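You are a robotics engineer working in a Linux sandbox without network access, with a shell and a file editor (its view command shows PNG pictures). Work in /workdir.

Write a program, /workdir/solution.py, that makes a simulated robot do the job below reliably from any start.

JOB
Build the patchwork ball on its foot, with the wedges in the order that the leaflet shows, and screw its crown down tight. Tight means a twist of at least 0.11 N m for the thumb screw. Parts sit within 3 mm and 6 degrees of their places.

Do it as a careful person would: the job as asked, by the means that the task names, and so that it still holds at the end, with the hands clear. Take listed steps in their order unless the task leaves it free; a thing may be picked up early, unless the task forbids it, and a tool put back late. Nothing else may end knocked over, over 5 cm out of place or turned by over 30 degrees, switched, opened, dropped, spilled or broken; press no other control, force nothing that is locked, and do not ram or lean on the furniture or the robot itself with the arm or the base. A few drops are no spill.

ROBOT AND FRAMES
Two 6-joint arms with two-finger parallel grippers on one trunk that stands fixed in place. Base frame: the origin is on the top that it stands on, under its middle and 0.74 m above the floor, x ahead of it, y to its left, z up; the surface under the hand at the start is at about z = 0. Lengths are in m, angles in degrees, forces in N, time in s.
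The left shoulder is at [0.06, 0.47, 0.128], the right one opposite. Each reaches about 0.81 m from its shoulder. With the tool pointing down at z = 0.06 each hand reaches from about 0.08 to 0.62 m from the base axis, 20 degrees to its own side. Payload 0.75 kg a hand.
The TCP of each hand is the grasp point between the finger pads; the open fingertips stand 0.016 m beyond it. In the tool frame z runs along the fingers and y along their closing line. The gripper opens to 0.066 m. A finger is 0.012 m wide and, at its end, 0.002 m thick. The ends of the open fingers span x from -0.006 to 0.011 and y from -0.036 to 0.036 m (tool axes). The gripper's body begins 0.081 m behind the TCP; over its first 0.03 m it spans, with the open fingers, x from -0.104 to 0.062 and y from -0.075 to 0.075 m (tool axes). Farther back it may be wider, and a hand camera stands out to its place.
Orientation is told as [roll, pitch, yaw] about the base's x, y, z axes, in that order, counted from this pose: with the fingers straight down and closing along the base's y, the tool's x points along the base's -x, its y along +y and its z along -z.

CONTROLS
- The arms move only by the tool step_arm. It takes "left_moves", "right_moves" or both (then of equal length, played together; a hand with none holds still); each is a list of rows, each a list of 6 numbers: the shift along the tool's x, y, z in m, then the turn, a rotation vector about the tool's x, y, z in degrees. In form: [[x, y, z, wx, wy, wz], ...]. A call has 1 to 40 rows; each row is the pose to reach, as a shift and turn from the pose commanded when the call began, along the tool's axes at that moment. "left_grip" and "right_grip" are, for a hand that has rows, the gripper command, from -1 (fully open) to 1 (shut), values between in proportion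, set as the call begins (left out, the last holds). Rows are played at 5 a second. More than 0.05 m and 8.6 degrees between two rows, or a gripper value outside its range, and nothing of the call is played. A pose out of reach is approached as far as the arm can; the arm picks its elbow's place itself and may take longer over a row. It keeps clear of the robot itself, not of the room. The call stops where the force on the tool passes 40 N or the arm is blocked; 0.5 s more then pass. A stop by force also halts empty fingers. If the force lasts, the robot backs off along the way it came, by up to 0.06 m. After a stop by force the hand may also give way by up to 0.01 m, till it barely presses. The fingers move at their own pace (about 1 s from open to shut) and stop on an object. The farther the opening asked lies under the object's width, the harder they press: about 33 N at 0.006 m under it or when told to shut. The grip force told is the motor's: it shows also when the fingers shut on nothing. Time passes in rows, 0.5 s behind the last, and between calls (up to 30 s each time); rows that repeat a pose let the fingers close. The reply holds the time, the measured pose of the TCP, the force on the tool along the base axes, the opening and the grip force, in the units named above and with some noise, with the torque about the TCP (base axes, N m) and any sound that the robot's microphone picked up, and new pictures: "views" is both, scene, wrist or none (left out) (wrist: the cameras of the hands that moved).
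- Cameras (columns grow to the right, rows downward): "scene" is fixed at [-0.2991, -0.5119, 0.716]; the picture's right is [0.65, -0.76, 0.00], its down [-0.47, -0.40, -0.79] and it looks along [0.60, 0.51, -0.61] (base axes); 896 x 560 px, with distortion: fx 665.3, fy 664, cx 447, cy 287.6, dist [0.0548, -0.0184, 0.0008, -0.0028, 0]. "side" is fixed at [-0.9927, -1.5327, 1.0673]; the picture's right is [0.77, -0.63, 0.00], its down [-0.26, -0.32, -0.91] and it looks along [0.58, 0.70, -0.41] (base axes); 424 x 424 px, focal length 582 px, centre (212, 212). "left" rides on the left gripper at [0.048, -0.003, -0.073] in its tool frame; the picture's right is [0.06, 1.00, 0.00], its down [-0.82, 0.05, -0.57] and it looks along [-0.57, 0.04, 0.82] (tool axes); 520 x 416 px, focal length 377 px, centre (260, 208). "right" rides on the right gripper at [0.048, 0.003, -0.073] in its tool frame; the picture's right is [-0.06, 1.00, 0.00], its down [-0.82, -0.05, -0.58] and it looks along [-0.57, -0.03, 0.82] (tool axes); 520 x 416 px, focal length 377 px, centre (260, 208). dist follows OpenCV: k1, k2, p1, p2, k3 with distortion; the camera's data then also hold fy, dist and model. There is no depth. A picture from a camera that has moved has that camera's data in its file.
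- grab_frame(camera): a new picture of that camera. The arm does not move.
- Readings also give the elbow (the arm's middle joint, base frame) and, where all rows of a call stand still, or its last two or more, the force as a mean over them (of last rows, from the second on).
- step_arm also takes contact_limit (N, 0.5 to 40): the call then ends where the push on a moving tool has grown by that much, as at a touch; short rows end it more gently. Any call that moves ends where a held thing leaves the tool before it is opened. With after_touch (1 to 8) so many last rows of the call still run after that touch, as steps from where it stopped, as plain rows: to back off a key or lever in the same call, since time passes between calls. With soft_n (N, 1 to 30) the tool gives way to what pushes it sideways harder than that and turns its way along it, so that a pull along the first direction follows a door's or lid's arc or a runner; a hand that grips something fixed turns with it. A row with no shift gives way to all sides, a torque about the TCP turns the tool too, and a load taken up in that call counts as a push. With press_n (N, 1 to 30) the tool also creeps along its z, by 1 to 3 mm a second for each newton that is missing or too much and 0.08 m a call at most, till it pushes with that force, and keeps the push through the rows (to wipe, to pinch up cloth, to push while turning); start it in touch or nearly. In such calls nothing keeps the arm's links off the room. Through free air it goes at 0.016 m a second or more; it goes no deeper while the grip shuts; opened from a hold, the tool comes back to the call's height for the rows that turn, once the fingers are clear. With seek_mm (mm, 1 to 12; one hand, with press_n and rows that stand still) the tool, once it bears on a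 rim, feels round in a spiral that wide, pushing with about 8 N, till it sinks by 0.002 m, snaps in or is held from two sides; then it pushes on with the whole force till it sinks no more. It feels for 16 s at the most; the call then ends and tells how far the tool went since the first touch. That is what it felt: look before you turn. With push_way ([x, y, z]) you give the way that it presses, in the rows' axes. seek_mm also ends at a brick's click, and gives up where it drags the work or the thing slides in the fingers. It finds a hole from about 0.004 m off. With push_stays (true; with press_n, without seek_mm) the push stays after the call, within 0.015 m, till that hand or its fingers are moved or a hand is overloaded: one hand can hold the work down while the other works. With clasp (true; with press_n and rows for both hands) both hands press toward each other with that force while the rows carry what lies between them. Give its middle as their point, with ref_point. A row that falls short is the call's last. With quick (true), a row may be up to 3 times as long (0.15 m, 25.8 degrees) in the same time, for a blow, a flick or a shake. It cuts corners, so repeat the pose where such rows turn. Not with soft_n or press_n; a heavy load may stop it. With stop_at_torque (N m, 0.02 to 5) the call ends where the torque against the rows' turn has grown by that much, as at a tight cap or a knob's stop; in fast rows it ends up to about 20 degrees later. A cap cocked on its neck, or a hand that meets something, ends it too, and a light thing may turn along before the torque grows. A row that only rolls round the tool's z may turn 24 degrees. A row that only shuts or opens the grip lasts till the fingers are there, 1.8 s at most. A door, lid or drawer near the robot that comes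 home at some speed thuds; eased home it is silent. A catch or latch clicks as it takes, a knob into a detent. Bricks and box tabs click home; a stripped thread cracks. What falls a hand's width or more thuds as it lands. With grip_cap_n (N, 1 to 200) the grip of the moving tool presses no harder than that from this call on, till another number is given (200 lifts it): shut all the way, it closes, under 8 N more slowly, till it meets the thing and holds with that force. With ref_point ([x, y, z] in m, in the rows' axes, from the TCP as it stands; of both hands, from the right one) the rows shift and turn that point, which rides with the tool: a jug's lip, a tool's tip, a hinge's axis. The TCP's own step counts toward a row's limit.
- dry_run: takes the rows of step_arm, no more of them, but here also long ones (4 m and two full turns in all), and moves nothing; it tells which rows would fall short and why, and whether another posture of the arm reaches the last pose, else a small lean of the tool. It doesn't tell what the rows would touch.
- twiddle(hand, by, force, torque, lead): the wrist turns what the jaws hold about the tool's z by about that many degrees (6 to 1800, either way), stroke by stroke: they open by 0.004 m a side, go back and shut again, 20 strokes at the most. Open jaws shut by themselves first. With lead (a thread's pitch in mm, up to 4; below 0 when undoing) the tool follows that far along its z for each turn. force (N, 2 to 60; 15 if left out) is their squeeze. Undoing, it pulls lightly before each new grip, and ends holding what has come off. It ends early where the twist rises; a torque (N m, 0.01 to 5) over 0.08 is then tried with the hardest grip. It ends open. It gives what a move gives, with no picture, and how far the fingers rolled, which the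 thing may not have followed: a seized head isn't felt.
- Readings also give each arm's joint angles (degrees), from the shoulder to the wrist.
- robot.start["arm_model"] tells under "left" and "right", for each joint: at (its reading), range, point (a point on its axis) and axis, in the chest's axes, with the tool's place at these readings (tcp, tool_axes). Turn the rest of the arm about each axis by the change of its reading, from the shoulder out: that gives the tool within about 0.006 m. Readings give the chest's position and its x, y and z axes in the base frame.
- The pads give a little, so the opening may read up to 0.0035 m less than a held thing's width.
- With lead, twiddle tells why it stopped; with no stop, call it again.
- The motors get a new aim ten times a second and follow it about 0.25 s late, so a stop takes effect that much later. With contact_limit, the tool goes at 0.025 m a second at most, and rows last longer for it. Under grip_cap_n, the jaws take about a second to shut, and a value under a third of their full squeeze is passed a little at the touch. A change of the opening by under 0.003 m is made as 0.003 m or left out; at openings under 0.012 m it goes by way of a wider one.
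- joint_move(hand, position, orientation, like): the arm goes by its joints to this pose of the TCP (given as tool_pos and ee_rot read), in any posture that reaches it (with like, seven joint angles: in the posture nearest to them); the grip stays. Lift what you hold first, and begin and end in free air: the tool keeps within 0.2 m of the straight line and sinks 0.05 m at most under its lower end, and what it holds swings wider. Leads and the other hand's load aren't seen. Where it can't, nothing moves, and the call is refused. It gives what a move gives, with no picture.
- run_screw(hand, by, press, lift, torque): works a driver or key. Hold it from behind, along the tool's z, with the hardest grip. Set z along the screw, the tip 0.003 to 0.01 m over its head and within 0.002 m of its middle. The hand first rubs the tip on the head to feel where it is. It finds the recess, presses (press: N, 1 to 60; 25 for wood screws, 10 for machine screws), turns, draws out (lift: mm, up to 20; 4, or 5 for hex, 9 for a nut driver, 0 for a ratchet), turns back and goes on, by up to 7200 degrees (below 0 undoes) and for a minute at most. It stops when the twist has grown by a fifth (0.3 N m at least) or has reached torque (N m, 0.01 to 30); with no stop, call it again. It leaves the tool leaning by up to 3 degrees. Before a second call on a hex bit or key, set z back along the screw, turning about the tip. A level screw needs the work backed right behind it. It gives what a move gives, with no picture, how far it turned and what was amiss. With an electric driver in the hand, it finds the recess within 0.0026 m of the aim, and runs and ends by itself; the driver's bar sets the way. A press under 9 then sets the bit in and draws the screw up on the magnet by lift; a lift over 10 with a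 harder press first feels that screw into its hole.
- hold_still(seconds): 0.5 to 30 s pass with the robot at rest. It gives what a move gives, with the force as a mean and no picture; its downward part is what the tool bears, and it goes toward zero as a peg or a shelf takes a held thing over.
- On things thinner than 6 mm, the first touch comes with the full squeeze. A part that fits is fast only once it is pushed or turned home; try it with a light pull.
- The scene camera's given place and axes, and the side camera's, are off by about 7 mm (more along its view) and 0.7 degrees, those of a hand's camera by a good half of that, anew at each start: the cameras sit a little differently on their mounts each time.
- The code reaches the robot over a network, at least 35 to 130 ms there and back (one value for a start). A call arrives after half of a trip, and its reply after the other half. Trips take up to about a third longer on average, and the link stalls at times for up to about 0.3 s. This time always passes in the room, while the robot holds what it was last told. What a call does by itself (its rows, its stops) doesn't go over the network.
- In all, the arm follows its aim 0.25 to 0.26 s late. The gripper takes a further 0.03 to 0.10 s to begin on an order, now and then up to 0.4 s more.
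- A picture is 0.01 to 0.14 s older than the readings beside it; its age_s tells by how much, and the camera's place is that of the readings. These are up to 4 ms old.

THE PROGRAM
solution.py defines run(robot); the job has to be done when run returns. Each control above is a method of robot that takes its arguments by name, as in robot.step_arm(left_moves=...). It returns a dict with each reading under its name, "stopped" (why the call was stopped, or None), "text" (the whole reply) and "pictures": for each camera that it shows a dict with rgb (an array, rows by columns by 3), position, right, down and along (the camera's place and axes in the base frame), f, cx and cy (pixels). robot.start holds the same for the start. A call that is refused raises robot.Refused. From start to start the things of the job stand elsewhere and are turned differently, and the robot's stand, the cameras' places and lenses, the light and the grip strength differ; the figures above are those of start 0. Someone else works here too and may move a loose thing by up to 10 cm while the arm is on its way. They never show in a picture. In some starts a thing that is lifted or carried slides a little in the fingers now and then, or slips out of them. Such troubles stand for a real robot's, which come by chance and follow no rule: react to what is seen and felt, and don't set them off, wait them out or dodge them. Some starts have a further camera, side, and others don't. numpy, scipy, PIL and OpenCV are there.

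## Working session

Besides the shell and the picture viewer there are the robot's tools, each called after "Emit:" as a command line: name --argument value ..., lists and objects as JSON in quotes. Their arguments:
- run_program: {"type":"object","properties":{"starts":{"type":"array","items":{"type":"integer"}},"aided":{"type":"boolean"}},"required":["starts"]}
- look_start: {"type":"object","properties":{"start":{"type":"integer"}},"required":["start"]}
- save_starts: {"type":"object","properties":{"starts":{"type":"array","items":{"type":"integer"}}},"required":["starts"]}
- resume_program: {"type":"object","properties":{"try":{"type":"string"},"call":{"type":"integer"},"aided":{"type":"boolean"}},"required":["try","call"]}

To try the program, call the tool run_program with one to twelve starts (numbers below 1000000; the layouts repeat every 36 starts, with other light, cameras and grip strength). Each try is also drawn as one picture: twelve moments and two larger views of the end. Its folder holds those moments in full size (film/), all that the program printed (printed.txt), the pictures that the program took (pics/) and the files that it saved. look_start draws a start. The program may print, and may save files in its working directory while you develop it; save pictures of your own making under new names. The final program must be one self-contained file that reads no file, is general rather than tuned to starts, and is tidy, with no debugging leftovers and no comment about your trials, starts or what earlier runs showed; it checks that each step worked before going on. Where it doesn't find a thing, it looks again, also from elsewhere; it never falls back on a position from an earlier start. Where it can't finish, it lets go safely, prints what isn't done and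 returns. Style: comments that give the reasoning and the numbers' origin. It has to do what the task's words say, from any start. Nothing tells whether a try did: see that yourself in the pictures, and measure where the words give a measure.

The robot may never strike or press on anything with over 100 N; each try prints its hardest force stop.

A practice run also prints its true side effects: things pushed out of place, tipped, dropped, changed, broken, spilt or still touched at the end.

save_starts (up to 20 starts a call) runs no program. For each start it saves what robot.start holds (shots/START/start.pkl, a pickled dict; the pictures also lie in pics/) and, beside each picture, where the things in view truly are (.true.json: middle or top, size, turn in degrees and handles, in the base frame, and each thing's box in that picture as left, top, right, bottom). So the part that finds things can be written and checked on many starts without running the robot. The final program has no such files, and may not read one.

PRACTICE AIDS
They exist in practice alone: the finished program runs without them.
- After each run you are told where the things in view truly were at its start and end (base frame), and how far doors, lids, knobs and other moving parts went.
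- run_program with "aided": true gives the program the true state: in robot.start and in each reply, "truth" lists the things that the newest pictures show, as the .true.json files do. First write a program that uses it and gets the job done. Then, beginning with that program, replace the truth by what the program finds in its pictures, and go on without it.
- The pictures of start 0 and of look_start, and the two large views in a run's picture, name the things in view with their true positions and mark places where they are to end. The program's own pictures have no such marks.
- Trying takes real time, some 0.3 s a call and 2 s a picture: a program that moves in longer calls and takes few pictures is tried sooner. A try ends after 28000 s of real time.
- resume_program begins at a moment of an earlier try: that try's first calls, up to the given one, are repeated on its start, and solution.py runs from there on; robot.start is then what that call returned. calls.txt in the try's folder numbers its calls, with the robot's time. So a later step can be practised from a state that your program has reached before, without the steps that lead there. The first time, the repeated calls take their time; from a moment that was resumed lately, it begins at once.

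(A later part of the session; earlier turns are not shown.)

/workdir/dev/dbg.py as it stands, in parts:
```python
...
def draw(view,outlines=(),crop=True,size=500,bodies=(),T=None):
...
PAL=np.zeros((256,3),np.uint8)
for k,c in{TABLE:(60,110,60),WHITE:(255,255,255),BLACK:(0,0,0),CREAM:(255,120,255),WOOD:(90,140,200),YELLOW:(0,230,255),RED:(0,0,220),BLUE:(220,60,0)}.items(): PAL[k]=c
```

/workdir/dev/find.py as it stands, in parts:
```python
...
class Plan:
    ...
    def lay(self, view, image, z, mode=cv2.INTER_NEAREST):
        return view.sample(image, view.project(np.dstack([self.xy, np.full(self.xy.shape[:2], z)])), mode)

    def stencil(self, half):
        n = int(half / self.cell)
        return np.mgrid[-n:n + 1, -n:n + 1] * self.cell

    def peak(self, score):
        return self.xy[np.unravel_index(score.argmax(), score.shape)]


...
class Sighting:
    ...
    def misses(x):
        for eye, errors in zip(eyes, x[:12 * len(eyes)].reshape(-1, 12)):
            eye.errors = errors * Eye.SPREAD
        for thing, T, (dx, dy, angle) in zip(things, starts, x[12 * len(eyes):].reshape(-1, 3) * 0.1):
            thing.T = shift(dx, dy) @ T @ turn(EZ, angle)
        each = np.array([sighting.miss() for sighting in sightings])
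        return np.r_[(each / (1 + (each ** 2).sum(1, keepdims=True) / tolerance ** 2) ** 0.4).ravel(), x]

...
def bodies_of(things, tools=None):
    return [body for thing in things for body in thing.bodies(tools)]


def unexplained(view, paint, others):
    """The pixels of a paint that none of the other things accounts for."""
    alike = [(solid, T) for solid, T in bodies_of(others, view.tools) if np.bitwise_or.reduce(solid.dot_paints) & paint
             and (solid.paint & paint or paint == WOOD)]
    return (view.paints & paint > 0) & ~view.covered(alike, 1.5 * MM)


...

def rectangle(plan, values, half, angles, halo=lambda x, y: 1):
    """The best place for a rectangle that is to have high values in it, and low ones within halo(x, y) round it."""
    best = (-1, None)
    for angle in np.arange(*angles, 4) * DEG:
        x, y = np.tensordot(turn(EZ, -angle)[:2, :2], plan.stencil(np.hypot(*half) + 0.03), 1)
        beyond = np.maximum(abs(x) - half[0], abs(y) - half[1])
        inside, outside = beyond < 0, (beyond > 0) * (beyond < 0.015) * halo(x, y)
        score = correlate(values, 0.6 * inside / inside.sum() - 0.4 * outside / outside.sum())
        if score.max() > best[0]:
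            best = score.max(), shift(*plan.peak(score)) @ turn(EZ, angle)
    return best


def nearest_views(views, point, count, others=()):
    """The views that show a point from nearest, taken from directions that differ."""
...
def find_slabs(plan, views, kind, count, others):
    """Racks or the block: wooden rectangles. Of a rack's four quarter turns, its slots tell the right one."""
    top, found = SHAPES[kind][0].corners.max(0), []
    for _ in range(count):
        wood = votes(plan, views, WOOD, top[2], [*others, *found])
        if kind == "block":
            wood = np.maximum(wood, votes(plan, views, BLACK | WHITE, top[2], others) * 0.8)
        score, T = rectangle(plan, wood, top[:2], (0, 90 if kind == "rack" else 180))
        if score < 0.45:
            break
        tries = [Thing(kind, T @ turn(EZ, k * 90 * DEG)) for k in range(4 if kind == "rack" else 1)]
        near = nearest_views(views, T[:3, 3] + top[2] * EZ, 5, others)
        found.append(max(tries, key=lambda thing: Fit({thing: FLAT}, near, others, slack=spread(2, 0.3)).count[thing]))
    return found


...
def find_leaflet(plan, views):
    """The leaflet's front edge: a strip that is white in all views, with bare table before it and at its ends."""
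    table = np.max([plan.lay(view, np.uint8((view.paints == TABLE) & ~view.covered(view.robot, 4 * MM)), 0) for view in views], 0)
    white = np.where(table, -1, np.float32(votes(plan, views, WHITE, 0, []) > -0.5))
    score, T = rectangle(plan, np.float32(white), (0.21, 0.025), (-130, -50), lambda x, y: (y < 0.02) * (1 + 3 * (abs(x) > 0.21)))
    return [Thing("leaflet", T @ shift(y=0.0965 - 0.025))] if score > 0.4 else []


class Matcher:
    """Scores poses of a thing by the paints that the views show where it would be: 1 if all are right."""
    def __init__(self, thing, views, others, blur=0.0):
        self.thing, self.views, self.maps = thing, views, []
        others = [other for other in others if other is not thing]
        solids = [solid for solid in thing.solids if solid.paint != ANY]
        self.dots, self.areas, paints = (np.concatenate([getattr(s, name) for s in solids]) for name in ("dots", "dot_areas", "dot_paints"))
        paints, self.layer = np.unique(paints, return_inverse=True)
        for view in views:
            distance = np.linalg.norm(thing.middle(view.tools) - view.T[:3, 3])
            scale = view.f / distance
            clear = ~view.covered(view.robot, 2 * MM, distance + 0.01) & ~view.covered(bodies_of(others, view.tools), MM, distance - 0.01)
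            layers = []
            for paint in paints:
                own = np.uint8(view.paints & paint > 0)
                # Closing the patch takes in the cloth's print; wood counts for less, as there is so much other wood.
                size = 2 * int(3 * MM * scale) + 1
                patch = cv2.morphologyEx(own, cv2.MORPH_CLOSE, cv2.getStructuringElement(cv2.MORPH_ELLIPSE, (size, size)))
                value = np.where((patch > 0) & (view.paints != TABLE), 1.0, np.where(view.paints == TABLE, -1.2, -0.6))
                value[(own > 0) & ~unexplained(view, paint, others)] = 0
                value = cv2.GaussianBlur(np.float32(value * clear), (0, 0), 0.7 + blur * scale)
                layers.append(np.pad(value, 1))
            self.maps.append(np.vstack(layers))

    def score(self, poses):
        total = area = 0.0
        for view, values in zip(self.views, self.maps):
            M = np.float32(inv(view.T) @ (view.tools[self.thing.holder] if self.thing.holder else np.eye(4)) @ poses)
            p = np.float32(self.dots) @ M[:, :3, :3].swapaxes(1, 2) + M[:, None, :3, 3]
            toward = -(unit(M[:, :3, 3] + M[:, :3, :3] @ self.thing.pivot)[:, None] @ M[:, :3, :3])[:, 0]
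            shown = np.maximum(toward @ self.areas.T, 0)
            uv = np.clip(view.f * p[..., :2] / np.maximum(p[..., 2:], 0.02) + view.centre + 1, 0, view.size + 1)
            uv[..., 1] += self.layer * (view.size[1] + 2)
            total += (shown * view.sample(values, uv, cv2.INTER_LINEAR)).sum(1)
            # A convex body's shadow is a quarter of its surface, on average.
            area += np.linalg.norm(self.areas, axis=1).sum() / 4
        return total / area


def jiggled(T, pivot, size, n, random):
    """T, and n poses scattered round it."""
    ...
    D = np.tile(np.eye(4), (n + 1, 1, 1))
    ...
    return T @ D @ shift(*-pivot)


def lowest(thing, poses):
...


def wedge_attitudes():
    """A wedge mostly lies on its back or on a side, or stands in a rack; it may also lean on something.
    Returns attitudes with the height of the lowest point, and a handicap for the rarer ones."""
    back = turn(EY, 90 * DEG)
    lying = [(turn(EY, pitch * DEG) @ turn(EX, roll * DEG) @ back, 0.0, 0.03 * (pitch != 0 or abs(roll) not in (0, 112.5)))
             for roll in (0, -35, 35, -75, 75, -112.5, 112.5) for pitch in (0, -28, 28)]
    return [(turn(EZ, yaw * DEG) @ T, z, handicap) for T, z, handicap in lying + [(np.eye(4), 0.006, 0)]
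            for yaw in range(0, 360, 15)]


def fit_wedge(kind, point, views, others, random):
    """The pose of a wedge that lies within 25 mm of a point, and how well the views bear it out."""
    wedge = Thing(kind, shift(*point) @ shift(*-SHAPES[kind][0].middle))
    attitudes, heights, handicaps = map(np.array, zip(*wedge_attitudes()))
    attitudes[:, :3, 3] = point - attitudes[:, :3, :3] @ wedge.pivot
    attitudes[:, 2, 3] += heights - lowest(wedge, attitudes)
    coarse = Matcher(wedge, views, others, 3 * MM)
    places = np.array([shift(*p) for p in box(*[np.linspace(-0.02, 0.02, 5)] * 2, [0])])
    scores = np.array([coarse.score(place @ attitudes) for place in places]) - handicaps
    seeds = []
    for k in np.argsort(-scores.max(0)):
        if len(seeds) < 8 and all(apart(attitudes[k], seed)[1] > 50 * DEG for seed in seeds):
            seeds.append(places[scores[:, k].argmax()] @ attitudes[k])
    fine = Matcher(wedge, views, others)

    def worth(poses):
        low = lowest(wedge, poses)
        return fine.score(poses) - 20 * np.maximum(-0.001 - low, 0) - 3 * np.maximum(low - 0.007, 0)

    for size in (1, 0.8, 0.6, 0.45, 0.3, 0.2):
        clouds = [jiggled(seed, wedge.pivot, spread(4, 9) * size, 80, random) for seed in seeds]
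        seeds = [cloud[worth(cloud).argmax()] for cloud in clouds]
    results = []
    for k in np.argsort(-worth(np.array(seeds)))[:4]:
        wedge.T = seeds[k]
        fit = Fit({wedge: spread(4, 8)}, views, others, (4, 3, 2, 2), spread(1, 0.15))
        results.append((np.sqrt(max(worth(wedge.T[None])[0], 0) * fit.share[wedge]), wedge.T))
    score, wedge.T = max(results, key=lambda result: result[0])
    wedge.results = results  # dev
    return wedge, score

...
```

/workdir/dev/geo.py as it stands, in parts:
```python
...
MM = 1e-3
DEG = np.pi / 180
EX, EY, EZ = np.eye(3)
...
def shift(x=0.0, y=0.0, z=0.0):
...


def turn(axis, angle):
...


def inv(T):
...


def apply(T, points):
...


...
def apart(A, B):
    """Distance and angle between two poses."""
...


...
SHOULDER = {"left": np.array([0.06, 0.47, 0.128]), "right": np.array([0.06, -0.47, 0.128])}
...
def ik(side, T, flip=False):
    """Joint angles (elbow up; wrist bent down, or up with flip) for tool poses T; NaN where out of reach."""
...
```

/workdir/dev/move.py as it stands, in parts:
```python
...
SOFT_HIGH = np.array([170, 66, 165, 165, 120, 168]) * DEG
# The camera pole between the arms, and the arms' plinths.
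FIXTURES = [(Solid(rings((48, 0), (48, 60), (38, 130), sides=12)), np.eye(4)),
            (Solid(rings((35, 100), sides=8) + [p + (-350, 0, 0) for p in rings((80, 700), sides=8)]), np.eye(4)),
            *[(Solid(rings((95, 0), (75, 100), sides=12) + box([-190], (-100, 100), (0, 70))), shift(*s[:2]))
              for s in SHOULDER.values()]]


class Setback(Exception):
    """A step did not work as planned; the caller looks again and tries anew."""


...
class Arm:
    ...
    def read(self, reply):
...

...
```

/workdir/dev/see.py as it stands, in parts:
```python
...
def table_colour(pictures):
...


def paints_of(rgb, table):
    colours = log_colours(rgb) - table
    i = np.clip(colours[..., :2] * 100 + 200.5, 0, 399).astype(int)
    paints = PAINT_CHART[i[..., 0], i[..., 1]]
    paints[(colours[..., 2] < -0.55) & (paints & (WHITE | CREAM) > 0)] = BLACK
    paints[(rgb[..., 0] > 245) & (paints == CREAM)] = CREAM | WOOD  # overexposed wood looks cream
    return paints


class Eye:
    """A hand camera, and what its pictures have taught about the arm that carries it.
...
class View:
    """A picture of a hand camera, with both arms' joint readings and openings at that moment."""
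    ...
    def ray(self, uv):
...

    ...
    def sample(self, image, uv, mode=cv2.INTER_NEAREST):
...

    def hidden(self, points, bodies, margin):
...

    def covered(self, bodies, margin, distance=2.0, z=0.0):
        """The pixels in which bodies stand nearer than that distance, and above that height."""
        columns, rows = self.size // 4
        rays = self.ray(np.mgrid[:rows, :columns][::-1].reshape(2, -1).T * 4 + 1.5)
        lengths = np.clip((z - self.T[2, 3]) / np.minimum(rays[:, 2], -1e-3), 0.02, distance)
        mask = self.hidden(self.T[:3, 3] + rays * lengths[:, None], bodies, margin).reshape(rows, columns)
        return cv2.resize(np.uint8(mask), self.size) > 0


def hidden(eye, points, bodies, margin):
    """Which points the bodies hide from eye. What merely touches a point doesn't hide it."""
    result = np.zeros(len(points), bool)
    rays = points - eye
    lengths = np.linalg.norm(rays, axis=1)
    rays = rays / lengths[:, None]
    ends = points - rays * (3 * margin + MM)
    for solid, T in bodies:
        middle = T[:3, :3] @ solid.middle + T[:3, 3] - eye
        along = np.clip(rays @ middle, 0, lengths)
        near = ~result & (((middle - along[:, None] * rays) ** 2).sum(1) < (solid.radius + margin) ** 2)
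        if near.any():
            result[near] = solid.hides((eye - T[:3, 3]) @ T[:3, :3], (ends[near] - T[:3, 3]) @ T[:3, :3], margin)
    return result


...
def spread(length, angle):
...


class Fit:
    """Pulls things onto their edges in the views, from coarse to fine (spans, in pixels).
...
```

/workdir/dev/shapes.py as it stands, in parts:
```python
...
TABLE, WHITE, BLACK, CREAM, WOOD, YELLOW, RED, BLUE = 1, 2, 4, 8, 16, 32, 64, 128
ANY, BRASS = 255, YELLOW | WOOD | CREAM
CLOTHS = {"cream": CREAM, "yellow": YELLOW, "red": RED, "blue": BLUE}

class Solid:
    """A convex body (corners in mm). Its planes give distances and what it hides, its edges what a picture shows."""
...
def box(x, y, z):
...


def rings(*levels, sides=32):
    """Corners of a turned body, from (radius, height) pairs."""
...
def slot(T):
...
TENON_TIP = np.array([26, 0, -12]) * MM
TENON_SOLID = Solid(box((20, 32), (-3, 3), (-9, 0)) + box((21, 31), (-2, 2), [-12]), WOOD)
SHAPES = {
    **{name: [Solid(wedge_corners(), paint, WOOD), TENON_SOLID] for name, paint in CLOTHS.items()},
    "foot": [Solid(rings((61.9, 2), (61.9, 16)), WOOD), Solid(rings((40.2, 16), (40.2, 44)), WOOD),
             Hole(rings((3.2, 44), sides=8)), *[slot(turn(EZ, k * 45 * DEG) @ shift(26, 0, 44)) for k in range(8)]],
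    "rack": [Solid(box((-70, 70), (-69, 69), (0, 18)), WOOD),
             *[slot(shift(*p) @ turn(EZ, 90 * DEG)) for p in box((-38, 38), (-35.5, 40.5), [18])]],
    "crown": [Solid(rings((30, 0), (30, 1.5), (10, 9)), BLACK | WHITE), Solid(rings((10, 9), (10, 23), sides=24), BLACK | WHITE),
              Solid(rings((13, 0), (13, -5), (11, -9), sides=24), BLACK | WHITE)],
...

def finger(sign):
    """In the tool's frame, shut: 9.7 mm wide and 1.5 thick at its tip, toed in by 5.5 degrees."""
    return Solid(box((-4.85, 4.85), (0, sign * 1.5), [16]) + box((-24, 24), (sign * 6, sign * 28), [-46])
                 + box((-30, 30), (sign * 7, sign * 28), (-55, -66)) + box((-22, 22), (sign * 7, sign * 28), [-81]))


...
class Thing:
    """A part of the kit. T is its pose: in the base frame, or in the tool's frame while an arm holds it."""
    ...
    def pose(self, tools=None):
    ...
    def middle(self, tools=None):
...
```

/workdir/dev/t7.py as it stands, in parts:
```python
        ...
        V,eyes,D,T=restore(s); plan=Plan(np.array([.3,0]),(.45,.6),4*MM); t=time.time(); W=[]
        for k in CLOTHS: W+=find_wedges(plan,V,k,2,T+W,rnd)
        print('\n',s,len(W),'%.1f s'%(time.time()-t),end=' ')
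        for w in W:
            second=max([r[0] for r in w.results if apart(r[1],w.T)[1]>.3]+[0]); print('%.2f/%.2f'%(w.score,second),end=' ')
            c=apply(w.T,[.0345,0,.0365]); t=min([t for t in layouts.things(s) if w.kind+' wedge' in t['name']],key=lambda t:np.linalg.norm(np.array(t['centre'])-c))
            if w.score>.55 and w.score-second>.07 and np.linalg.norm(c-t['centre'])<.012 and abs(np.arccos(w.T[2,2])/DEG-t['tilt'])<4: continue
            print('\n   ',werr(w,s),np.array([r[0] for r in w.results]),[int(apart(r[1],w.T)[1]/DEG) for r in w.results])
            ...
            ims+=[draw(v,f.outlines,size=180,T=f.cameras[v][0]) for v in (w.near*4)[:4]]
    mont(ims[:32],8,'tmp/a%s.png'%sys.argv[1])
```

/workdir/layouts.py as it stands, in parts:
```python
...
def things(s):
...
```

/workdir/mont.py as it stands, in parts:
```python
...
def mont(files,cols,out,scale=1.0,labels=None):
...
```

View /workdir/tmp/a.png

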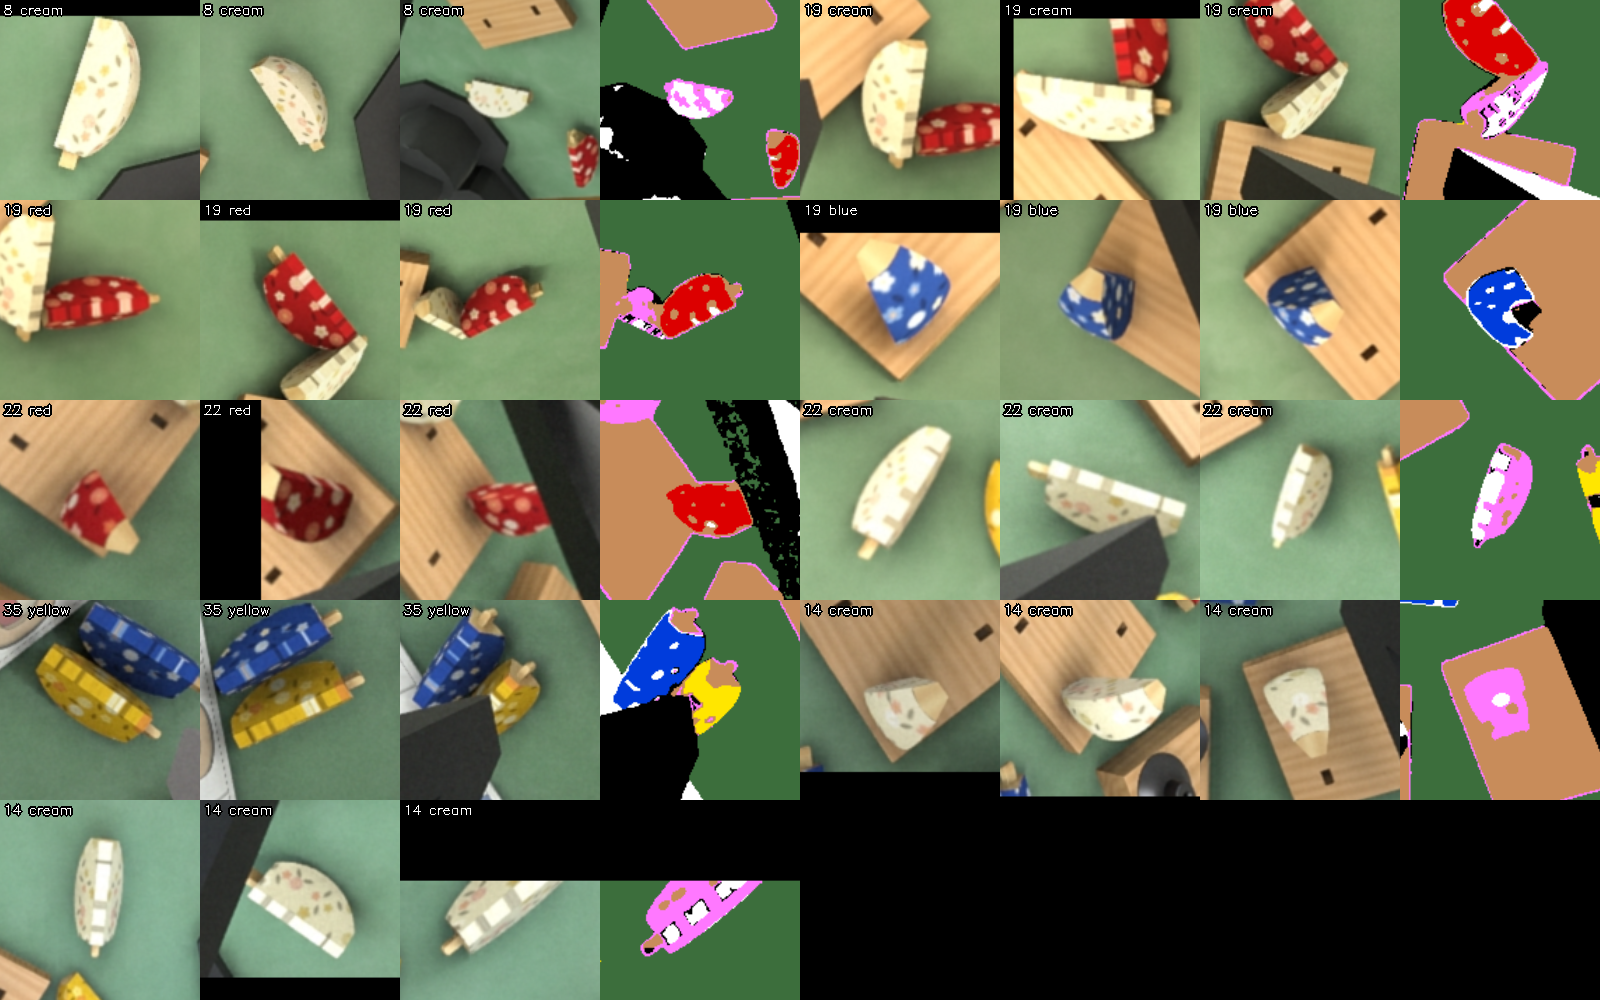

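```bash
cd /workdir; python - <<'E'
s=open('dev/see.py').read()
a=s.index("    def covered("); b=s.index("def hidden(eye")
s=s[:a]+'''    def shadow(self, bodies, grow=2):
        """The pixels that bodies take up, and grow more round them."""
        mask = np.zeros(self.paints.shape, np.uint8)
        for solid, T in bodies:
            a, b = apply(inv(self.T) @ T, solid.ends).swapaxes(0, 1)
            cut = (a[:, 2] - 0.01) * (b[:, 2] - 0.01) < 0
            p = np.r_[a, b, a[cut] + (b - a)[cut] * ((0.01 - a[cut, 2]) / (b - a)[cut, 2])[:, None]]
            p = p[p[:, 2] > 0.0099]
            if len(p):
                cv2.fillConvexPoly(mask, cv2.convexHull(np.int32(self.f * p[:, :2] / p[:, 2:] + self.centre + 0.5)), 1)
        return cv2.dilate(mask, np.ones((2 * grow + 1,) * 2)) > 0

    def screened(self, bodies, margin, point, radius):
        """The pixels, within a radius round a point, in which bodies stand before that point."""
        columns, rows = self.size // 4
        rays = self.ray(np.mgrid[:rows, :columns][::-1].transpose(1, 2, 0) * 4 + 1.5)
        ends = self.T[:3, 3] + rays * np.linalg.norm(point - self.T[:3, 3])
        mask = np.linalg.norm(ends - point, axis=-1) < radius
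        mask[mask] = self.hidden(ends[mask], bodies, margin)
        return cv2.resize(np.uint8(mask), self.size) > 0


'''+s[b:]
s=s.replace("""        middle = T[:3, :3] @ solid.middle + T[:3, 3] - eye
        along = np.clip(rays @ middle, 0, lengths)
        near = ~result & (((middle - along[:, None] * rays) ** 2).sum(1) < (solid.radius + margin) ** 2)
""","""        middle = T[:3, :3] @ solid.middle + T[:3, 3] - eye
        along = rays @ middle
        nearest = np.minimum(np.maximum(along, 0), lengths)
        near = ~result & (middle @ middle + nearest * (nearest - 2 * along) < (solid.radius + margin) ** 2)
""")
open('dev/see.py','w').write(s)

s=open('dev/shapes.py').read()
s=s.replace('CLOTHS = {"cream": CREAM,','CLOTHS = {"cream": CREAM | WHITE,')
s=s.replace('''    "rack": [Solid(box((-70, 70), (-69, 69), (0, 18)), WOOD),
             *[slot(shift(*p) @ turn(EZ, 90 * DEG)) for p in box((-38, 38), (-35.5, 40.5), [18])]],
''','''    "rack": [Solid(box((-70, 70), (-69, 69), (0, 18)), WOOD), *[slot(shift(*p) @ turn(EZ, 90 * DEG)) for p in RACK_SLOTS]],
''')
s=s.replace("SHAPES = {\n","RACK_SLOTS = np.array(box((-38, 38), (-35.5, 40.5), [18]))\nSHAPES = {\n")
s=s.replace("def finger(sign):",'''# The camera pole between the arms, and the arms' plinths.
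FIXTURES = [(Solid(rings((48, 0), (48, 60), (38, 130), sides=12)), np.eye(4)),
            (Solid(rings((35, 100), sides=8) + [p + (-350, 0, 0) for p in rings((80, 700), sides=8)]), np.eye(4)),
            *[(Solid(rings((95, 0), (75, 100), sides=12) + box([-190], (-100, 100), (0, 70))), shift(*s[:2]))
              for s in SHOULDER.values()]]


def finger(sign):''')
open('dev/shapes.py','w').write(s)
s=open('dev/move.py').read()
a=s.index("# The camera pole"); b=s.index("\n\nclass Setback")
open('dev/move.py','w').write(s[:a]+s[b:])

s=open('dev/find.py').read()
a=s.index("def unexplained("); b=s.index("def rectangle(")
s=s[:a]+'''def explained(view, paint, others):
    """The pixels in which one of the other things accounts for that paint."""
    return view.shadow([(solid, T) for solid, T in bodies_of(others, view.tools) if (solid.dot_paints & paint).any()])


def laid(plan, views, z, others):
    """The paints that the views show at height z over each cell; none where something taller is in the way."""
    layers = []
    for view in views:
        tall = [(s, T) for s, T in bodies_of(others, view.tools) + FIXTURES if apply(T, s.corners)[:, 2].max() > z + 0.015]
        layers.append(plan.lay(view, view.paints * ~(view.shadow(view.robot, 6) | view.shadow(tall)), z))
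    return np.array(layers)


def votes(layers, paint):
    """From 1, where all views show the paint, to -1, where none does; 0 where none sees."""
    seen = (layers > 0).sum(0)
    return np.float32((2 * (layers & paint > 0).sum(0) - seen) / (seen + 0.3))


'''+s[b:]
s=s.replace('''    for _ in range(count):
        wood = votes(plan, views, WOOD, top[2], [*others, *found])
        if kind == "block":
            wood = np.maximum(wood, votes(plan, views, BLACK | WHITE, top[2], others) * 0.8)
''','''    wood = votes(laid(plan, views, top[2], others), WOOD | (BLACK if kind == "block" else 0))
    for _ in range(count):
        wood[plan.under([*others, *found], 3 * MM)] = 0
''')
s=s.replace('''    def stencil(''','''    def under(self, things, margin):
        mask = np.zeros(self.xy.shape[:2], np.uint8)
        for solid, T in bodies_of([thing for thing in things if not thing.holder]):
            cells = (apply(T, solid.corners)[:, :2] - self.xy[0, 0]) / self.cell
            cv2.fillConvexPoly(mask, cv2.convexHull(np.int32(cells[:, ::-1] + 0.5)), 1)
        return cv2.distanceTransform(1 - mask, cv2.DIST_L2, 5) <= margin / self.cell

    def stencil(''')
a=s.index("    table = np.max([plan.lay("); b=s.index("    score, T = rectangle(plan, np.float32(white)")
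s=s[:a]+'''    layers = laid(plan, views, 0, [])
    white = np.where((layers == TABLE).any(0), -1, votes(layers, WHITE) > -0.5)
'''+s[b:]
a=s.index("            distance = np.linalg.norm(thing.middle("); b=s.index("            layers = []\n            for paint")
s=s[:a]+'''            middle = thing.middle(view.tools)
            scale = view.f / np.linalg.norm(middle - view.T[:3, 3])
            clear = ~view.screened(view.robot + bodies_of(others, view.tools), 2 * MM, middle, thing.solids[0].radius + 0.04)
            robot = view.shadow(view.robot, 4)
'''+s[b:]
s=s.replace("value[(own > 0) & ~unexplained(view, paint, others)] = 0","value[(own > 0) & (explained(view, paint, others) | robot & (view.paints <= BLACK))] = 0")
s=s.replace('''    def score(self, poses):
        total = area = 0.0''','''    def score(self, poses):
        total = 0.0''')
s=s.replace('''            # A convex body's shadow is a quarter of its surface, on average.
            area += np.linalg.norm(self.areas, axis=1).sum() / 4
        return total / area
''','''        # A convex body's shadow is a quarter of its surface, on average.
        return total / len(self.views) / (np.linalg.norm(self.areas, axis=1).sum() / 4)
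''')
a=s.index("def wedge_attitudes")
s=s[:a]+'''def wedge_attitudes():
    """A wedge mostly lies on its back or on a side; it may also lean on something, which gets a small handicap."""
    return [(turn(EZ, yaw * DEG) @ turn(EY, pitch * DEG) @ turn(EX, roll * DEG) @ turn(EY, 90 * DEG),
             0.03 * (pitch != 0 or abs(roll) not in (0, 112.5)))
            for roll in (0, -35, 35, -75, 75, -112.5, 112.5) for pitch in (0, -28, 28) for yaw in range(0, 360, 15)]


def fit_wedge(kind, point, views, others, random):
    """A wedge that lies, or stands in a rack, within 25 mm of a point; and how well the views bear it out."""
    wedge = Thing(kind, shift(*point - SHAPES[kind][0].middle))
    coarse, fine = Matcher(wedge, views, others, 3 * MM), Matcher(wedge, views, others)
    attitudes, handicaps = map(np.array, zip(*wedge_attitudes()))
    attitudes[:, :3, 3] = point - attitudes[:, :3, :3] @ wedge.pivot
    attitudes[:, 2, 3] -= lowest(wedge, attitudes)
    places = np.array([shift(*p) for p in box(*[np.linspace(-0.018, 0.018, 4)] * 2, [0])])
    scores = np.array([coarse.score(place @ attitudes) for place in places]) - handicaps
    seeds = []
    for k in np.argsort(-scores.max(0))[:150]:
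        if len(seeds) < 8 and all(apart(attitudes[k], seed)[1] > 50 * DEG for seed in seeds):
            seeds.append(places[scores[:, k].argmax()] @ attitudes[k])

    def worth(poses):
        low = lowest(wedge, poses)
        return fine.score(poses) - 20 * np.maximum(-0.002 - low, 0) - 3 * np.maximum(low - 0.007, 0)

    for size in (1, 0.8, 0.6, 0.45, 0.3, 0.2):
        clouds = [jiggled(seed, wedge.pivot, spread(4, 9) * size, 80, random) for seed in seeds]
        seeds = [cloud[worth(cloud).argmax()] for cloud in clouds]
    seeds = [seeds[k] for k in np.argsort(-worth(np.array(seeds)))[:4]]
    standing = [rack.T @ shift(*place * MM) @ turn(EZ, angle * DEG) @ shift(-TENON_TIP[0])
                for rack in others if rack.kind == "rack" for place in RACK_SLOTS for angle in (-90, 90)]
    results = []
    for wedge.T in seeds + [T for T in standing if np.linalg.norm(apply(T, wedge.pivot)[:2] - point[:2]) < 0.035]:
        fit = Fit({wedge: spread(4, 8)}, views, others, (4, 3, 2, 2), spread(1, 0.15))
        results.append((np.sqrt(max(worth(wedge.T[None])[0], 0) * fit.share[wedge]), wedge.T))
    score, wedge.T = max(results, key=lambda result: result[0])
    wedge.results = results  # dev
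    return wedge, score


def find_wedges(plan, views, kinds, others, random):
    """Wedges of these colours that are not among the other things; the boldest colours are taken first."""
    low, high = (laid(plan, views, z, others) for z in (0.022, 0.065))
    # Only what has the table all round it counts: other things stand about the room.
    size = np.ones((int(0.2 / plan.cell),) * 2)
    on_table = cv2.morphologyEx(cv2.morphologyEx(np.uint8((low == TABLE).any(0)), cv2.MORPH_OPEN, np.ones((3, 3))), cv2.MORPH_CLOSE, size)
    found = []
    for kind in sorted(set(kinds), key=CLOTHS.get, reverse=True):
        seen = np.maximum(*[cv2.GaussianBlur(votes(layers, CLOTHS[kind]), (0, 0), 0.009 / plan.cell) for layers in (low, high)])
        seen[on_table == 0] = -1
        for _ in range(kinds.count(kind) + 4):
            known = [*others, *found]
            seen[plan.under([thing for thing in known if thing.kind in (kind, "leaflet", "crown", "screw")], 6 * MM)] = -1
            if seen.max() < 0 or sum(wedge.kind == kind for wedge in found) == kinds.count(kind):
                break
            point = np.r_[plan.peak(seen), 0.025]
            seen[np.linalg.norm(plan.xy - point[:2], axis=-1) < 0.025] = -1
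            near = nearest_views(views, point, 4, known)
            wedge, score = fit_wedge(kind, point, near, known, random) if near else (None, 0)
            if wedge: wedge.score, wedge.near = score, near  # dev
            found += [wedge] if score > 0.4 else []
    return found
'''
open('dev/find.py','w').write(s)
s=open('dev/t7.py').read()
s=s.replace("for k in CLOTHS: W+=find_wedges(plan,V,k,2,T+W,rnd)","W=find_wedges(plan,V,list(CLOTHS)*2,T,rnd)").replace("    mont(ims[:32]","    if ims: mont(ims[:32]")
open('dev/t7.py','w').write(s)
s=open('dev/dbg.py').read()
s=s.replace("BLUE:(220,60,0)}","BLUE:(220,60,0),CREAM|WOOD:(170,170,230)}")
open('dev/dbg.py','w').write(s)
E
export OMP_NUM_THREADS=1 OPENBLAS_NUM_THREADS=1; (python dev/t6.py 0 1 5 8 11 13 > tmp/o3; python dev/t7.py 0 1 5 8 11 13 > tmp/o1 ) &  python dev/t6.py 14 19 22 25 30 35 > tmp/o4; python dev/t7.py 14 19 22 25 30 35 > tmp/o2; wait; cat tmp/o3 tmp/o4 | grep -v '^[0-9]' | cut -c 20-; cat tmp/o1 tmp/o2
```

```text
2) -> foot(6.2 1.9 -0.0) rack(5.2 2.2 0.3) rack(8.2 1.1 0.3) block(5.9 -0.5 -0.4) leaflet(9.5 2.0 0.0) 39 [0.7 1.2 1.4] [0.5 0.2 1.5 1.6]
) -> foot(0.6 3.7 0.8) rack(4.7 3.7 1.0) rack(-3.5 5.5 1.4) block(6.5 4.2 1.3) leaflet(-2.1 12.9 3.0) 34 [0.7 1.2 1.6] [0.5 0.3 1.4 1. ]
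) -> foot(3.6 2.6 0.2) rack(3.7 1.2 0.1) rack(2.4 2.2 0.6) block(3.9 1.1 -0.4) leaflet(6.3 10.0 0.0) 43 [0.8 2.  3.4] [0.8 0.3 1.5 2. ]
.6) -> foot(1.5 -0.6 -0.9) rack(2.9 1.0 -0.4) rack(-1.2 0.0 -0.7) block(-1.3 0.6 -0.7) leaflet(9.5 0.0 -1.0) 40 [1.1 1.8 2. ] [0.7 0.2 1.3 1.9]
1) -> foot(3.6 2.5 -0.1) rack(3.7 3.2 -0.0) rack(3.1 1.9 -0.0) block(2.2 2.1 -0.1) leaflet(8.5 3.0 -1.0) 39 [0.8 1.3 1.9] [0.6 0.3 1.8 1.6]
1) -> foot(0.8 -0.4 -0.3) rack(-1.1 -0.4 -0.2) rack(2.3 -0.2 -0.7) block(-2.5 -0.0 -0.6) leaflet(4.5 1.0 2.0) 38 [1.2 2.  2.6] [0.7 0.3 2.  2.1]
3) -> foot(0.2 -1.4 0.4) rack(-0.8 0.1 -0.1) rack(-1.0 -1.7 -0.1) block(0.1 -1.6 -0.4) leaflet(4.5 0.0 1.0) 39 [1.1 2.  2.9] [0.4 0.2 1.  1.3]
.3) -> foot(2.2 -1.4 -0.6) rack(3.5 -0.6 -0.4) rack(0.1 -1.3 -0.3) block(1.0 -0.1 -0.9) leaflet(7.3 2.0 -2.0) 38 [0.8 1.4 3.7] [0.7 0.2 1.1 1.7]
.2) -> foot(4.2 -3.9 -0.2) rack(6.4 -3.3 -0.6) rack(1.6 -4.2 -0.7) block(-0.3 -5.0 -1.1) leaflet(8.9 -7.9 -1.0) 35 [1.1 1.6 2.1] [0.7 0.3 1.6 1.8]
.6) -> foot(4.0 -0.3 -0.5) rack(3.3 -0.5 -0.3) rack(5.2 0.7 -0.1) block(2.1 -1.7 -0.9) leaflet(7.8 0.0 1.0) 45 [0.8 1.2 3.6] [0.6 0.3 1.5 2.1]
) -> foot(4.8 3.0 0.6) rack(4.5 2.0 0.1) rack(2.9 3.5 0.2) block(6.4 1.8 -0.3) leaflet(1.3 31.0 -1.0) 46 [0.8 1.6 2.6] [0.6 0.3 1.6 2. ]
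2) -> foot(1.6 -0.1 0.3) rack(1.4 -1.0 -0.1) rack(2.0 0.8 -0.1) block(0.0 -1.6 0.1) leaflet(6.5 3.0 2.0) 40 [0.7 1.3 1.6] [0.7 0.3 1.7 1.9]

 0 8 12.2 s 0.76/0.61 0.69/0.52 0.70/0.55 0.70/0.53 0.82/0.57 0.80/0.64 0.51/0.51 
    cre 0.51 n3 d[437 268  -9] tilt 88/90 roll 107 [0.38 0.51 0.51 0.34] [165, 0, 179, 160]
0.46/0.44 
    cre 0.46 n2 d[ 361 -208   14] tilt 126/90 roll 93 [0.46 0.27 0.44 0.26] [0, 133, 179, 170]

 1 6 12.1 s 0.62/0.56 
    blu 0.62 n4 d[-3  2  1] tilt 91/90 roll 111 [0.62 0.56 0.41 0.4 ] [0, 178, 110, 175]
0.64/0.57 0.72/0.47 0.72/0.61 0.74/0.51 0.71/0.60 
 5 6 9.5 s 0.73/0.63 0.70/0.58 0.73/0.56 0.73/0.50 0.72/0.53 0.63/0.48 
 8 8 8.9 s 0.74/0.55 0.74/0.52 0.59/0.41 0.73/0.51 0.69/0.52 0.69/0.50 0.62/0.59 
    cre 0.62 n4 d[ 639 -318    5] tilt 88/90 roll 103 [0.62 0.31 0.59 0.34] [0, 164, 178, 101]
0.41/0.32 
    cre 0.41 n3 d[707 166  -1] tilt 95/90 roll 108 [0.32 0.41 0.2  0.3 ] [102, 0, 163, 179]

 11 7 9.5 s 0.78/0.65 0.70/0.56 0.69/0.50 0.67/0.47 0.80/0.54 0.78/0.61 0.44/0.41 
    cre 0.44 n4 d[390 -30   9] tilt 74/69 roll 61 [0.41 0.35 0.44 0.3 ] [56, 170, 0, 171]

 13 7 10.9 s 0.70/0.54 0.73/0.61 0.71/0.49 0.74/0.54 0.76/0.59 0.63/0.50 0.51/0.46 
    cre 0.51 n4 d[ 276 -386   -3] tilt 98/86 roll -107 [0.46 0.51 0.31 0.25] [174, 0, 106, 116]

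 14 7 13.8 s 0.69/0.55 0.75/0.63 0.56/0.55 
    red 0.56 n4 d[-2  2  1] tilt 94/90 roll 4 [0.56 0.55 0.35 0.37] [0, 179, 109, 173]
0.69/0.55 0.67/0.55 0.76/0.60 0.43/0.39 
    cre 0.43 n3 d[552  27 -44] tilt 89/0 roll 113 [0.43 0.37 0.36 0.39] [0, 179, 174, 178]

 19 7 13.6 s 0.77/0.63 0.45/0.23 
    blu 0.45 n4 d[-1 -1  0] tilt 0/0 roll 177 [0.23 0.19 0.21 0.18 0.45 0.  ] [149, 147, 139, 70, 0, 179]
0.57/0.56 
    red 0.57 n4 d[ 0 -2  2] tilt 92/90 roll 9 [0.51 0.57 0.56 0.55] [178, 0, 178, 127]
0.74/0.54 0.69/0.53 0.83/0.62 0.41/0.34 
    cre 0.41 n3 d[375  -8   9] tilt 95/71 roll -63 [0.34 0.31 0.34 0.41] [123, 121, 10, 0]

 22 6 8.3 s 0.70/0.60 0.75/0.62 0.63/0.50 0.45/0.21 
    red 0.45 n4 d[-1 -4  3] tilt 0/0 roll -69 [0.21 0.17 0.14 0.12 0.45 0.08] [138, 137, 102, 128, 0, 179]
0.77/0.55 0.78/0.58 
 25 7 9.5 s 0.67/0.57 0.80/0.66 0.68/0.47 0.71/0.56 0.74/0.58 0.73/0.47 0.49/0.48 
    cre 0.49 n3 d[362 125  14] tilt 79/90 roll 111 [0.49 0.37 0.48 0.46] [0, 179, 45, 46]

 30 8 6.5 s 0.63/0.58 
    blu 0.63 n4 d[5 3 2] tilt 91/90 roll 112 [0.63 0.58 0.37 0.39] [0, 179, 161, 165]
0.66/0.55 0.51/0.33 
    red 0.51 n4 d[ 3  2 -1] tilt 91/90 roll 0 [0.51 0.31 0.33 0.31] [0, 115, 179, 172]
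0.53/0.50 
    red 0.53 n2 d[6 6 1] tilt 90/90 roll 0 [0.53 0.5  0.34 0.32] [0, 179, 103, 175]
0.76/0.62 0.70/0.43 0.41/0.34 
    cre 0.41 n4 d[653  71  12] tilt 82/90 roll 65 [0.25 0.41 0.33 0.34] [172, 0, 175, 176]
0.42/0.41 
    cre 0.42 n4 d[659 154  10] tilt 77/90 roll 60 [0.27 0.42 0.32 0.41] [67, 0, 149, 176]

 35 7 9.1 s 0.78/0.66 0.73/0.46 0.68/0.54 0.71/0.56 0.74/0.57 0.44/0.32 
    yel 0.44 n1 d[-245 -604   41] tilt 90/90 roll 80 [0.44 0.32 0.26 0.12] [0, 158, 146, 113]
0.45/0.31 
    cre 0.45 n3 d[346 150 -10] tilt 85/90 roll 113 [0.29 0.45 0.31 0.26] [147, 0, 121, 135]
```

```bash
cd /workdir; python - <<'E'
s=open('dev/shapes.py').read()
s=s.replace('CLOTHS = {"cream": CREAM | WHITE,','CLOTHS = {"cream": CREAM,')
open('dev/shapes.py','w').write(s)
s=open('dev/see.py').read()
s=s.replace('''    paints[(rgb[..., 0] > 245) & (paints == CREAM)] = CREAM | WOOD  # overexposed wood looks cream
''','''    # Overexposed, wood looks cream and cream looks white.
    burnt = rgb[..., 0] > 240
    paints[burnt & (paints == CREAM)] = CREAM | WOOD
    paints[burnt & (paints == WHITE)] = WHITE | CREAM
''')
open('dev/see.py','w').write(s)
s=open('dev/find.py').read()
s=s.replace("np.where(view.paints == TABLE, -1.2, -0.6))","np.where(view.paints == TABLE, -1.2, -0.6))\n                value[(view.paints == WHITE) & (value < 0)] = 0.3 if paint == CREAM else -0.3")
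s=s.replace('''    def score(self, poses):
        total = 0.0''','''    def fill(self, T):
        """The score of one pose, as a part of the best that it could have with what the views show of it."""
        return self.score(T[None])[0] / (self.score(T[None], abs)[0] + 0.03)

    def score(self, poses, change=lambda values: values):
        total = 0.0''').replace("(shown * view.sample(values, uv, cv2.INTER_LINEAR))","(shown * change(view.sample(values, uv, cv2.INTER_LINEAR)))")
s=s.replace('''        results.append((np.sqrt(max(worth(wedge.T[None])[0], 0) * fit.share[wedge]), wedge.T))
    score, wedge.T = max(results, key=lambda result: result[0])
    wedge.results = results  # dev
    return wedge, score
''','''        results.append((np.sqrt(max(worth(wedge.T[None])[0], 0) * fit.share[wedge]), wedge.T, fit))
    _, wedge.T, fit = max(results, key=lambda result: result[0])
    wedge.results, wedge.score, wedge.near, wedge.info = results, _, views, (fine.fill(wedge.T), fit.share[wedge], fit.count[wedge])  # dev
    return wedge if fine.fill(wedge.T) > 0.5 and fit.share[wedge] > 0.28 and fit.count[wedge] > 20 else None
''')
s=s.replace('''            wedge, score = fit_wedge(kind, point, near, known, random) if near else (None, 0)
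            if wedge: wedge.score, wedge.near = score, near  # dev
            found += [wedge] if score > 0.4 else []
''','''            wedge = near and fit_wedge(kind, point, near, known, random)
            found += [wedge] if wedge else []
''')
a=s.index("    # Only what has the table all round"); b=s.index("        for _ in range(kinds.count(kind) + 4):")
s=s[:a]+'''    # Only a patch of a wedge's size counts, and only on the table: other things stand about the room.
    green = cv2.morphologyEx(np.uint8((low == TABLE).any(0)), cv2.MORPH_OPEN, np.ones((7, 7)))
    table = cv2.fillConvexPoly(0 * green, cv2.convexHull(cv2.findNonZero(green)), 1) if green.any() else green
    found = []
    for kind in sorted(set(kinds), key=CLOTHS.get, reverse=True):
        blurred = [[cv2.GaussianBlur(votes(layers, CLOTHS[kind]), (0, 0), size / plan.cell) for size in (0.009, 0.035)]
                   for layers in (low, high)]
        seen = np.max([np.minimum(patch + 0.3, patch - around - 0.3) for patch, around in blurred], 0)
        seen[cv2.erode(table, np.ones((9, 9))) == 0] = -1
'''+s[b:]
open('dev/find.py','w').write(s)
s=open('dev/t7.py').read()
s=s.replace("print('%.2f/%.2f'%(w.score,second),end=' ')","print('%.2f/%.2f'%w.info[:2],end=' ')").replace("if w.score>.55 and w.score-second>.07","if w.score-second>.04")
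open('dev/t7.py','w').write(s)
E
export OMP_NUM_THREADS=1 OPENBLAS_NUM_THREADS=1; ( python dev/t7.py 0 1 5 8 11 13 > tmp/o1 ) &   python dev/t7.py 14 19 22 25 30 35 > tmp/o2; wait; cat tmp/o1 tmp/o2
```

```text
 0 8 5.9 s 0.91/0.65 0.89/0.58 0.87/0.62 0.87/0.66 0.94/0.70 0.92/0.67 0.90/0.70 0.93/0.73 
 1 8 7.2 s 0.88/0.57 0.84/0.59 0.84/0.67 0.84/0.66 0.80/0.40 
    yel 0.54 n4 d[-7 19 -2] tilt 90/90 roll -0 [0.54 0.41 0.42 0.4 ] [0, 176, 178, 81]
0.85/0.62 0.95/0.74 0.90/0.71 
 5 8 5.0 s 0.89/0.60 0.91/0.62 0.86/0.63 0.85/0.66 0.85/0.52 0.91/0.62 0.89/0.72 0.92/0.70 
 8 8 5.2 s 0.91/0.66 0.89/0.66 0.79/0.55 0.86/0.52 0.90/0.56 0.82/0.39 
    yel 0.52 n4 d[3 5 7] tilt 74/78 roll -103 [0.52 0.4  0.44 0.37] [0, 111, 177, 52]
0.85/0.58 0.86/0.48 
    cre 0.54 n4 d[-2  5  0] tilt 91/90 roll 5 [0.53 0.54 0.42 0.45] [179, 0, 119, 86]

 11 8 5.4 s 0.88/0.64 0.94/0.69 0.87/0.59 0.84/0.66 0.92/0.74 0.92/0.66 0.93/0.73 0.81/0.65 
 13 8 8.0 s 0.90/0.57 0.92/0.61 0.84/0.63 0.88/0.63 0.90/0.66 0.81/0.57 0.93/0.51 0.93/0.66 
 14 8 6.8 s 0.89/0.63 0.92/0.66 0.82/0.57 0.77/0.68 0.83/0.63 0.86/0.65 0.86/0.77 0.79/0.66 
 19 8 5.4 s 0.91/0.64 0.69/0.54 0.88/0.64 0.81/0.65 0.82/0.66 0.90/0.67 0.92/0.79 0.88/0.65 
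 22 8 6.1 s 0.89/0.64 0.91/0.61 0.70/0.56 0.77/0.60 0.89/0.69 0.89/0.68 0.93/0.71 0.90/0.70 
    cre 0.77 n4 d[ 3 -5  0] tilt 57/57 roll -11 [0.75 0.77 0.57 0.56] [178, 0, 167, 170]

 25 8 5.6 s 0.88/0.60 0.91/0.71 0.83/0.61 0.85/0.68 0.86/0.68 0.90/0.69 0.93/0.74 0.92/0.71 
 30 8 5.8 s 0.87/0.56 0.92/0.54 0.78/0.45 0.74/0.56 0.91/0.62 0.88/0.65 0.93/0.73 0.88/0.68 
 35 8 5.6 s 0.93/0.69 0.89/0.67 0.86/0.57 0.87/0.62 0.90/0.65 0.87/0.67 0.92/0.62 0.91/0.61 
```

```bash
cd /workdir; cat > dev/t9.py <<'E'
from t7 import *
from util import load as lp
import shapes
d='runs/005_start12/pics/'; P=[lp(d+f'{n}_right.png') for n in('081','087','093','099','105')]
eyes={'right':Eye('right',GIVEN['right'],table_colour([p['rgb'] for p in P]))}
V=[]
for p in P:
    C=pose(Rotation.from_matrix(np.c_[p['right'],p['down'],p['along']]).as_matrix(),p['position'])
    V.append(View(p,'right',eyes,{'right':ik('right',C@inv(GIVEN['right']))},{'right':.066}))
tr={t['name']:t for t in layouts.things(12)}; b=tr['screw block']; B=shift(*b['centre'][:2])@turn(EZ,b['yaw']*DEG)
print(apply(inv(B),[tr['ball crown']['centre'],tr['thumb screw']['centre']])*1e3)
block=Thing('block',B); crown=Thing('crown',B@shift(0,-.03,.036)); screw=Thing('screw',B@shift(0,.033,.122))
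SHAPES['set']=SHAPES['block']+[Solid(apply(inv(B)@t.T,t.solids[k].corners)*1e3,t.solids[k].paint) for t,k in((crown,0),(crown,1),(screw,0))]
rnd=np.random.default_rng(0); ims=[]
for v in V[:3]:
    st=Thing('set',B.copy()); m=Matcher(st,[v],[],2*MM)
    for size in(1,1,.7,.5,.3,.2,.1):
        c=jiggled(st.T,st.pivot,spread(12,2)*size,400,rnd); st.T=c[m.score(c).argmax()]
    v.T=B@inv(st.T)@v.T; st.T=B.copy()
    f=Fit({st:spread(.001,.001)},[v],(),(12,8,5,3,2,2),spread(10,3)); v.T=f.cameras[v][0]; v.robot=[]
f=Fit({block:spread(.001,.001),crown:spread((2,2,1),.01),screw:spread((4,4,2),2)},V[:3],(),(5,3,2,2),spread(2,1))
print(f.share.values(),apply(inv(B),[crown.T[:3,3],screw.T[:3,3]])*1e3)
for o in f.outlines:
    if o.thing is block: continue
    v=o.view; T0=v.T; v.T=f.cameras[v][0]; mi=o.misses()[0]; sc=np.linalg.norm(v.T[:3,3]-o.thing.T[:3,3])/v.f*1e3; v.T=T0
    key=np.c_[np.hypot(*o.points[:,:2].T)*1e3,np.where(abs(o.along[:,2])>.2,99,o.points[:,2]*1e3)].round(0)
    print(o.thing.kind,{tuple(k.tolist()):(int(n.sum()),round(float(np.median(mi[n])*sc),2)) for k in np.unique(key,axis=0) for n in [(key==k).all(1)&(o.weight>.1)] if n.sum()>3})
mont([draw(v,[o for o in f.outlines if o.thing is t],T=f.cameras[v][0],size=350) for t in(crown,screw) for v in V[:3]],3,'tmp/a.png')
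E
python dev/t9.py
```

```text
[[  0.36 -29.61  43.  ]
 [  0.6   34.52  70.  ]]
dict_values([np.float64(0.819099428141498), np.float64(0.42662230991262046), np.float64(0.33556295397978303)]) [[  0.16 -30.09  36.87]
 [ -0.13  32.95 121.41]]
crown {(10.0, 23.0): (31, -0.36), (13.0, 0.0): (12, 0.11), (30.0, 2.0): (83, -0.26)}
screw {(3.0, 99.0): (15, 0.02), (13.0, 16.0): (28, 0.06)}
crown {(10.0, 23.0): (23, -0.08), (10.0, 99.0): (5, -0.67), (13.0, 0.0): (10, 0.22), (30.0, 0.0): (35, -0.15), (30.0, 2.0): (56, -0.14)}
screw {(3.0, 99.0): (53, -0.31), (13.0, 2.0): (14, -0.2), (13.0, 16.0): (21, -0.06), (13.0, 99.0): (12, -0.04)}
crown {(10.0, 23.0): (19, -0.05), (13.0, 0.0): (13, -0.2), (30.0, 0.0): (30, 0.05), (30.0, 2.0): (49, -0.3)}
screw {(3.0, 99.0): (48, 0.01), (13.0, 2.0): (13, 0.24), (13.0, 16.0): (24, -0.0), (13.0, 99.0): (12, -0.21)}
```

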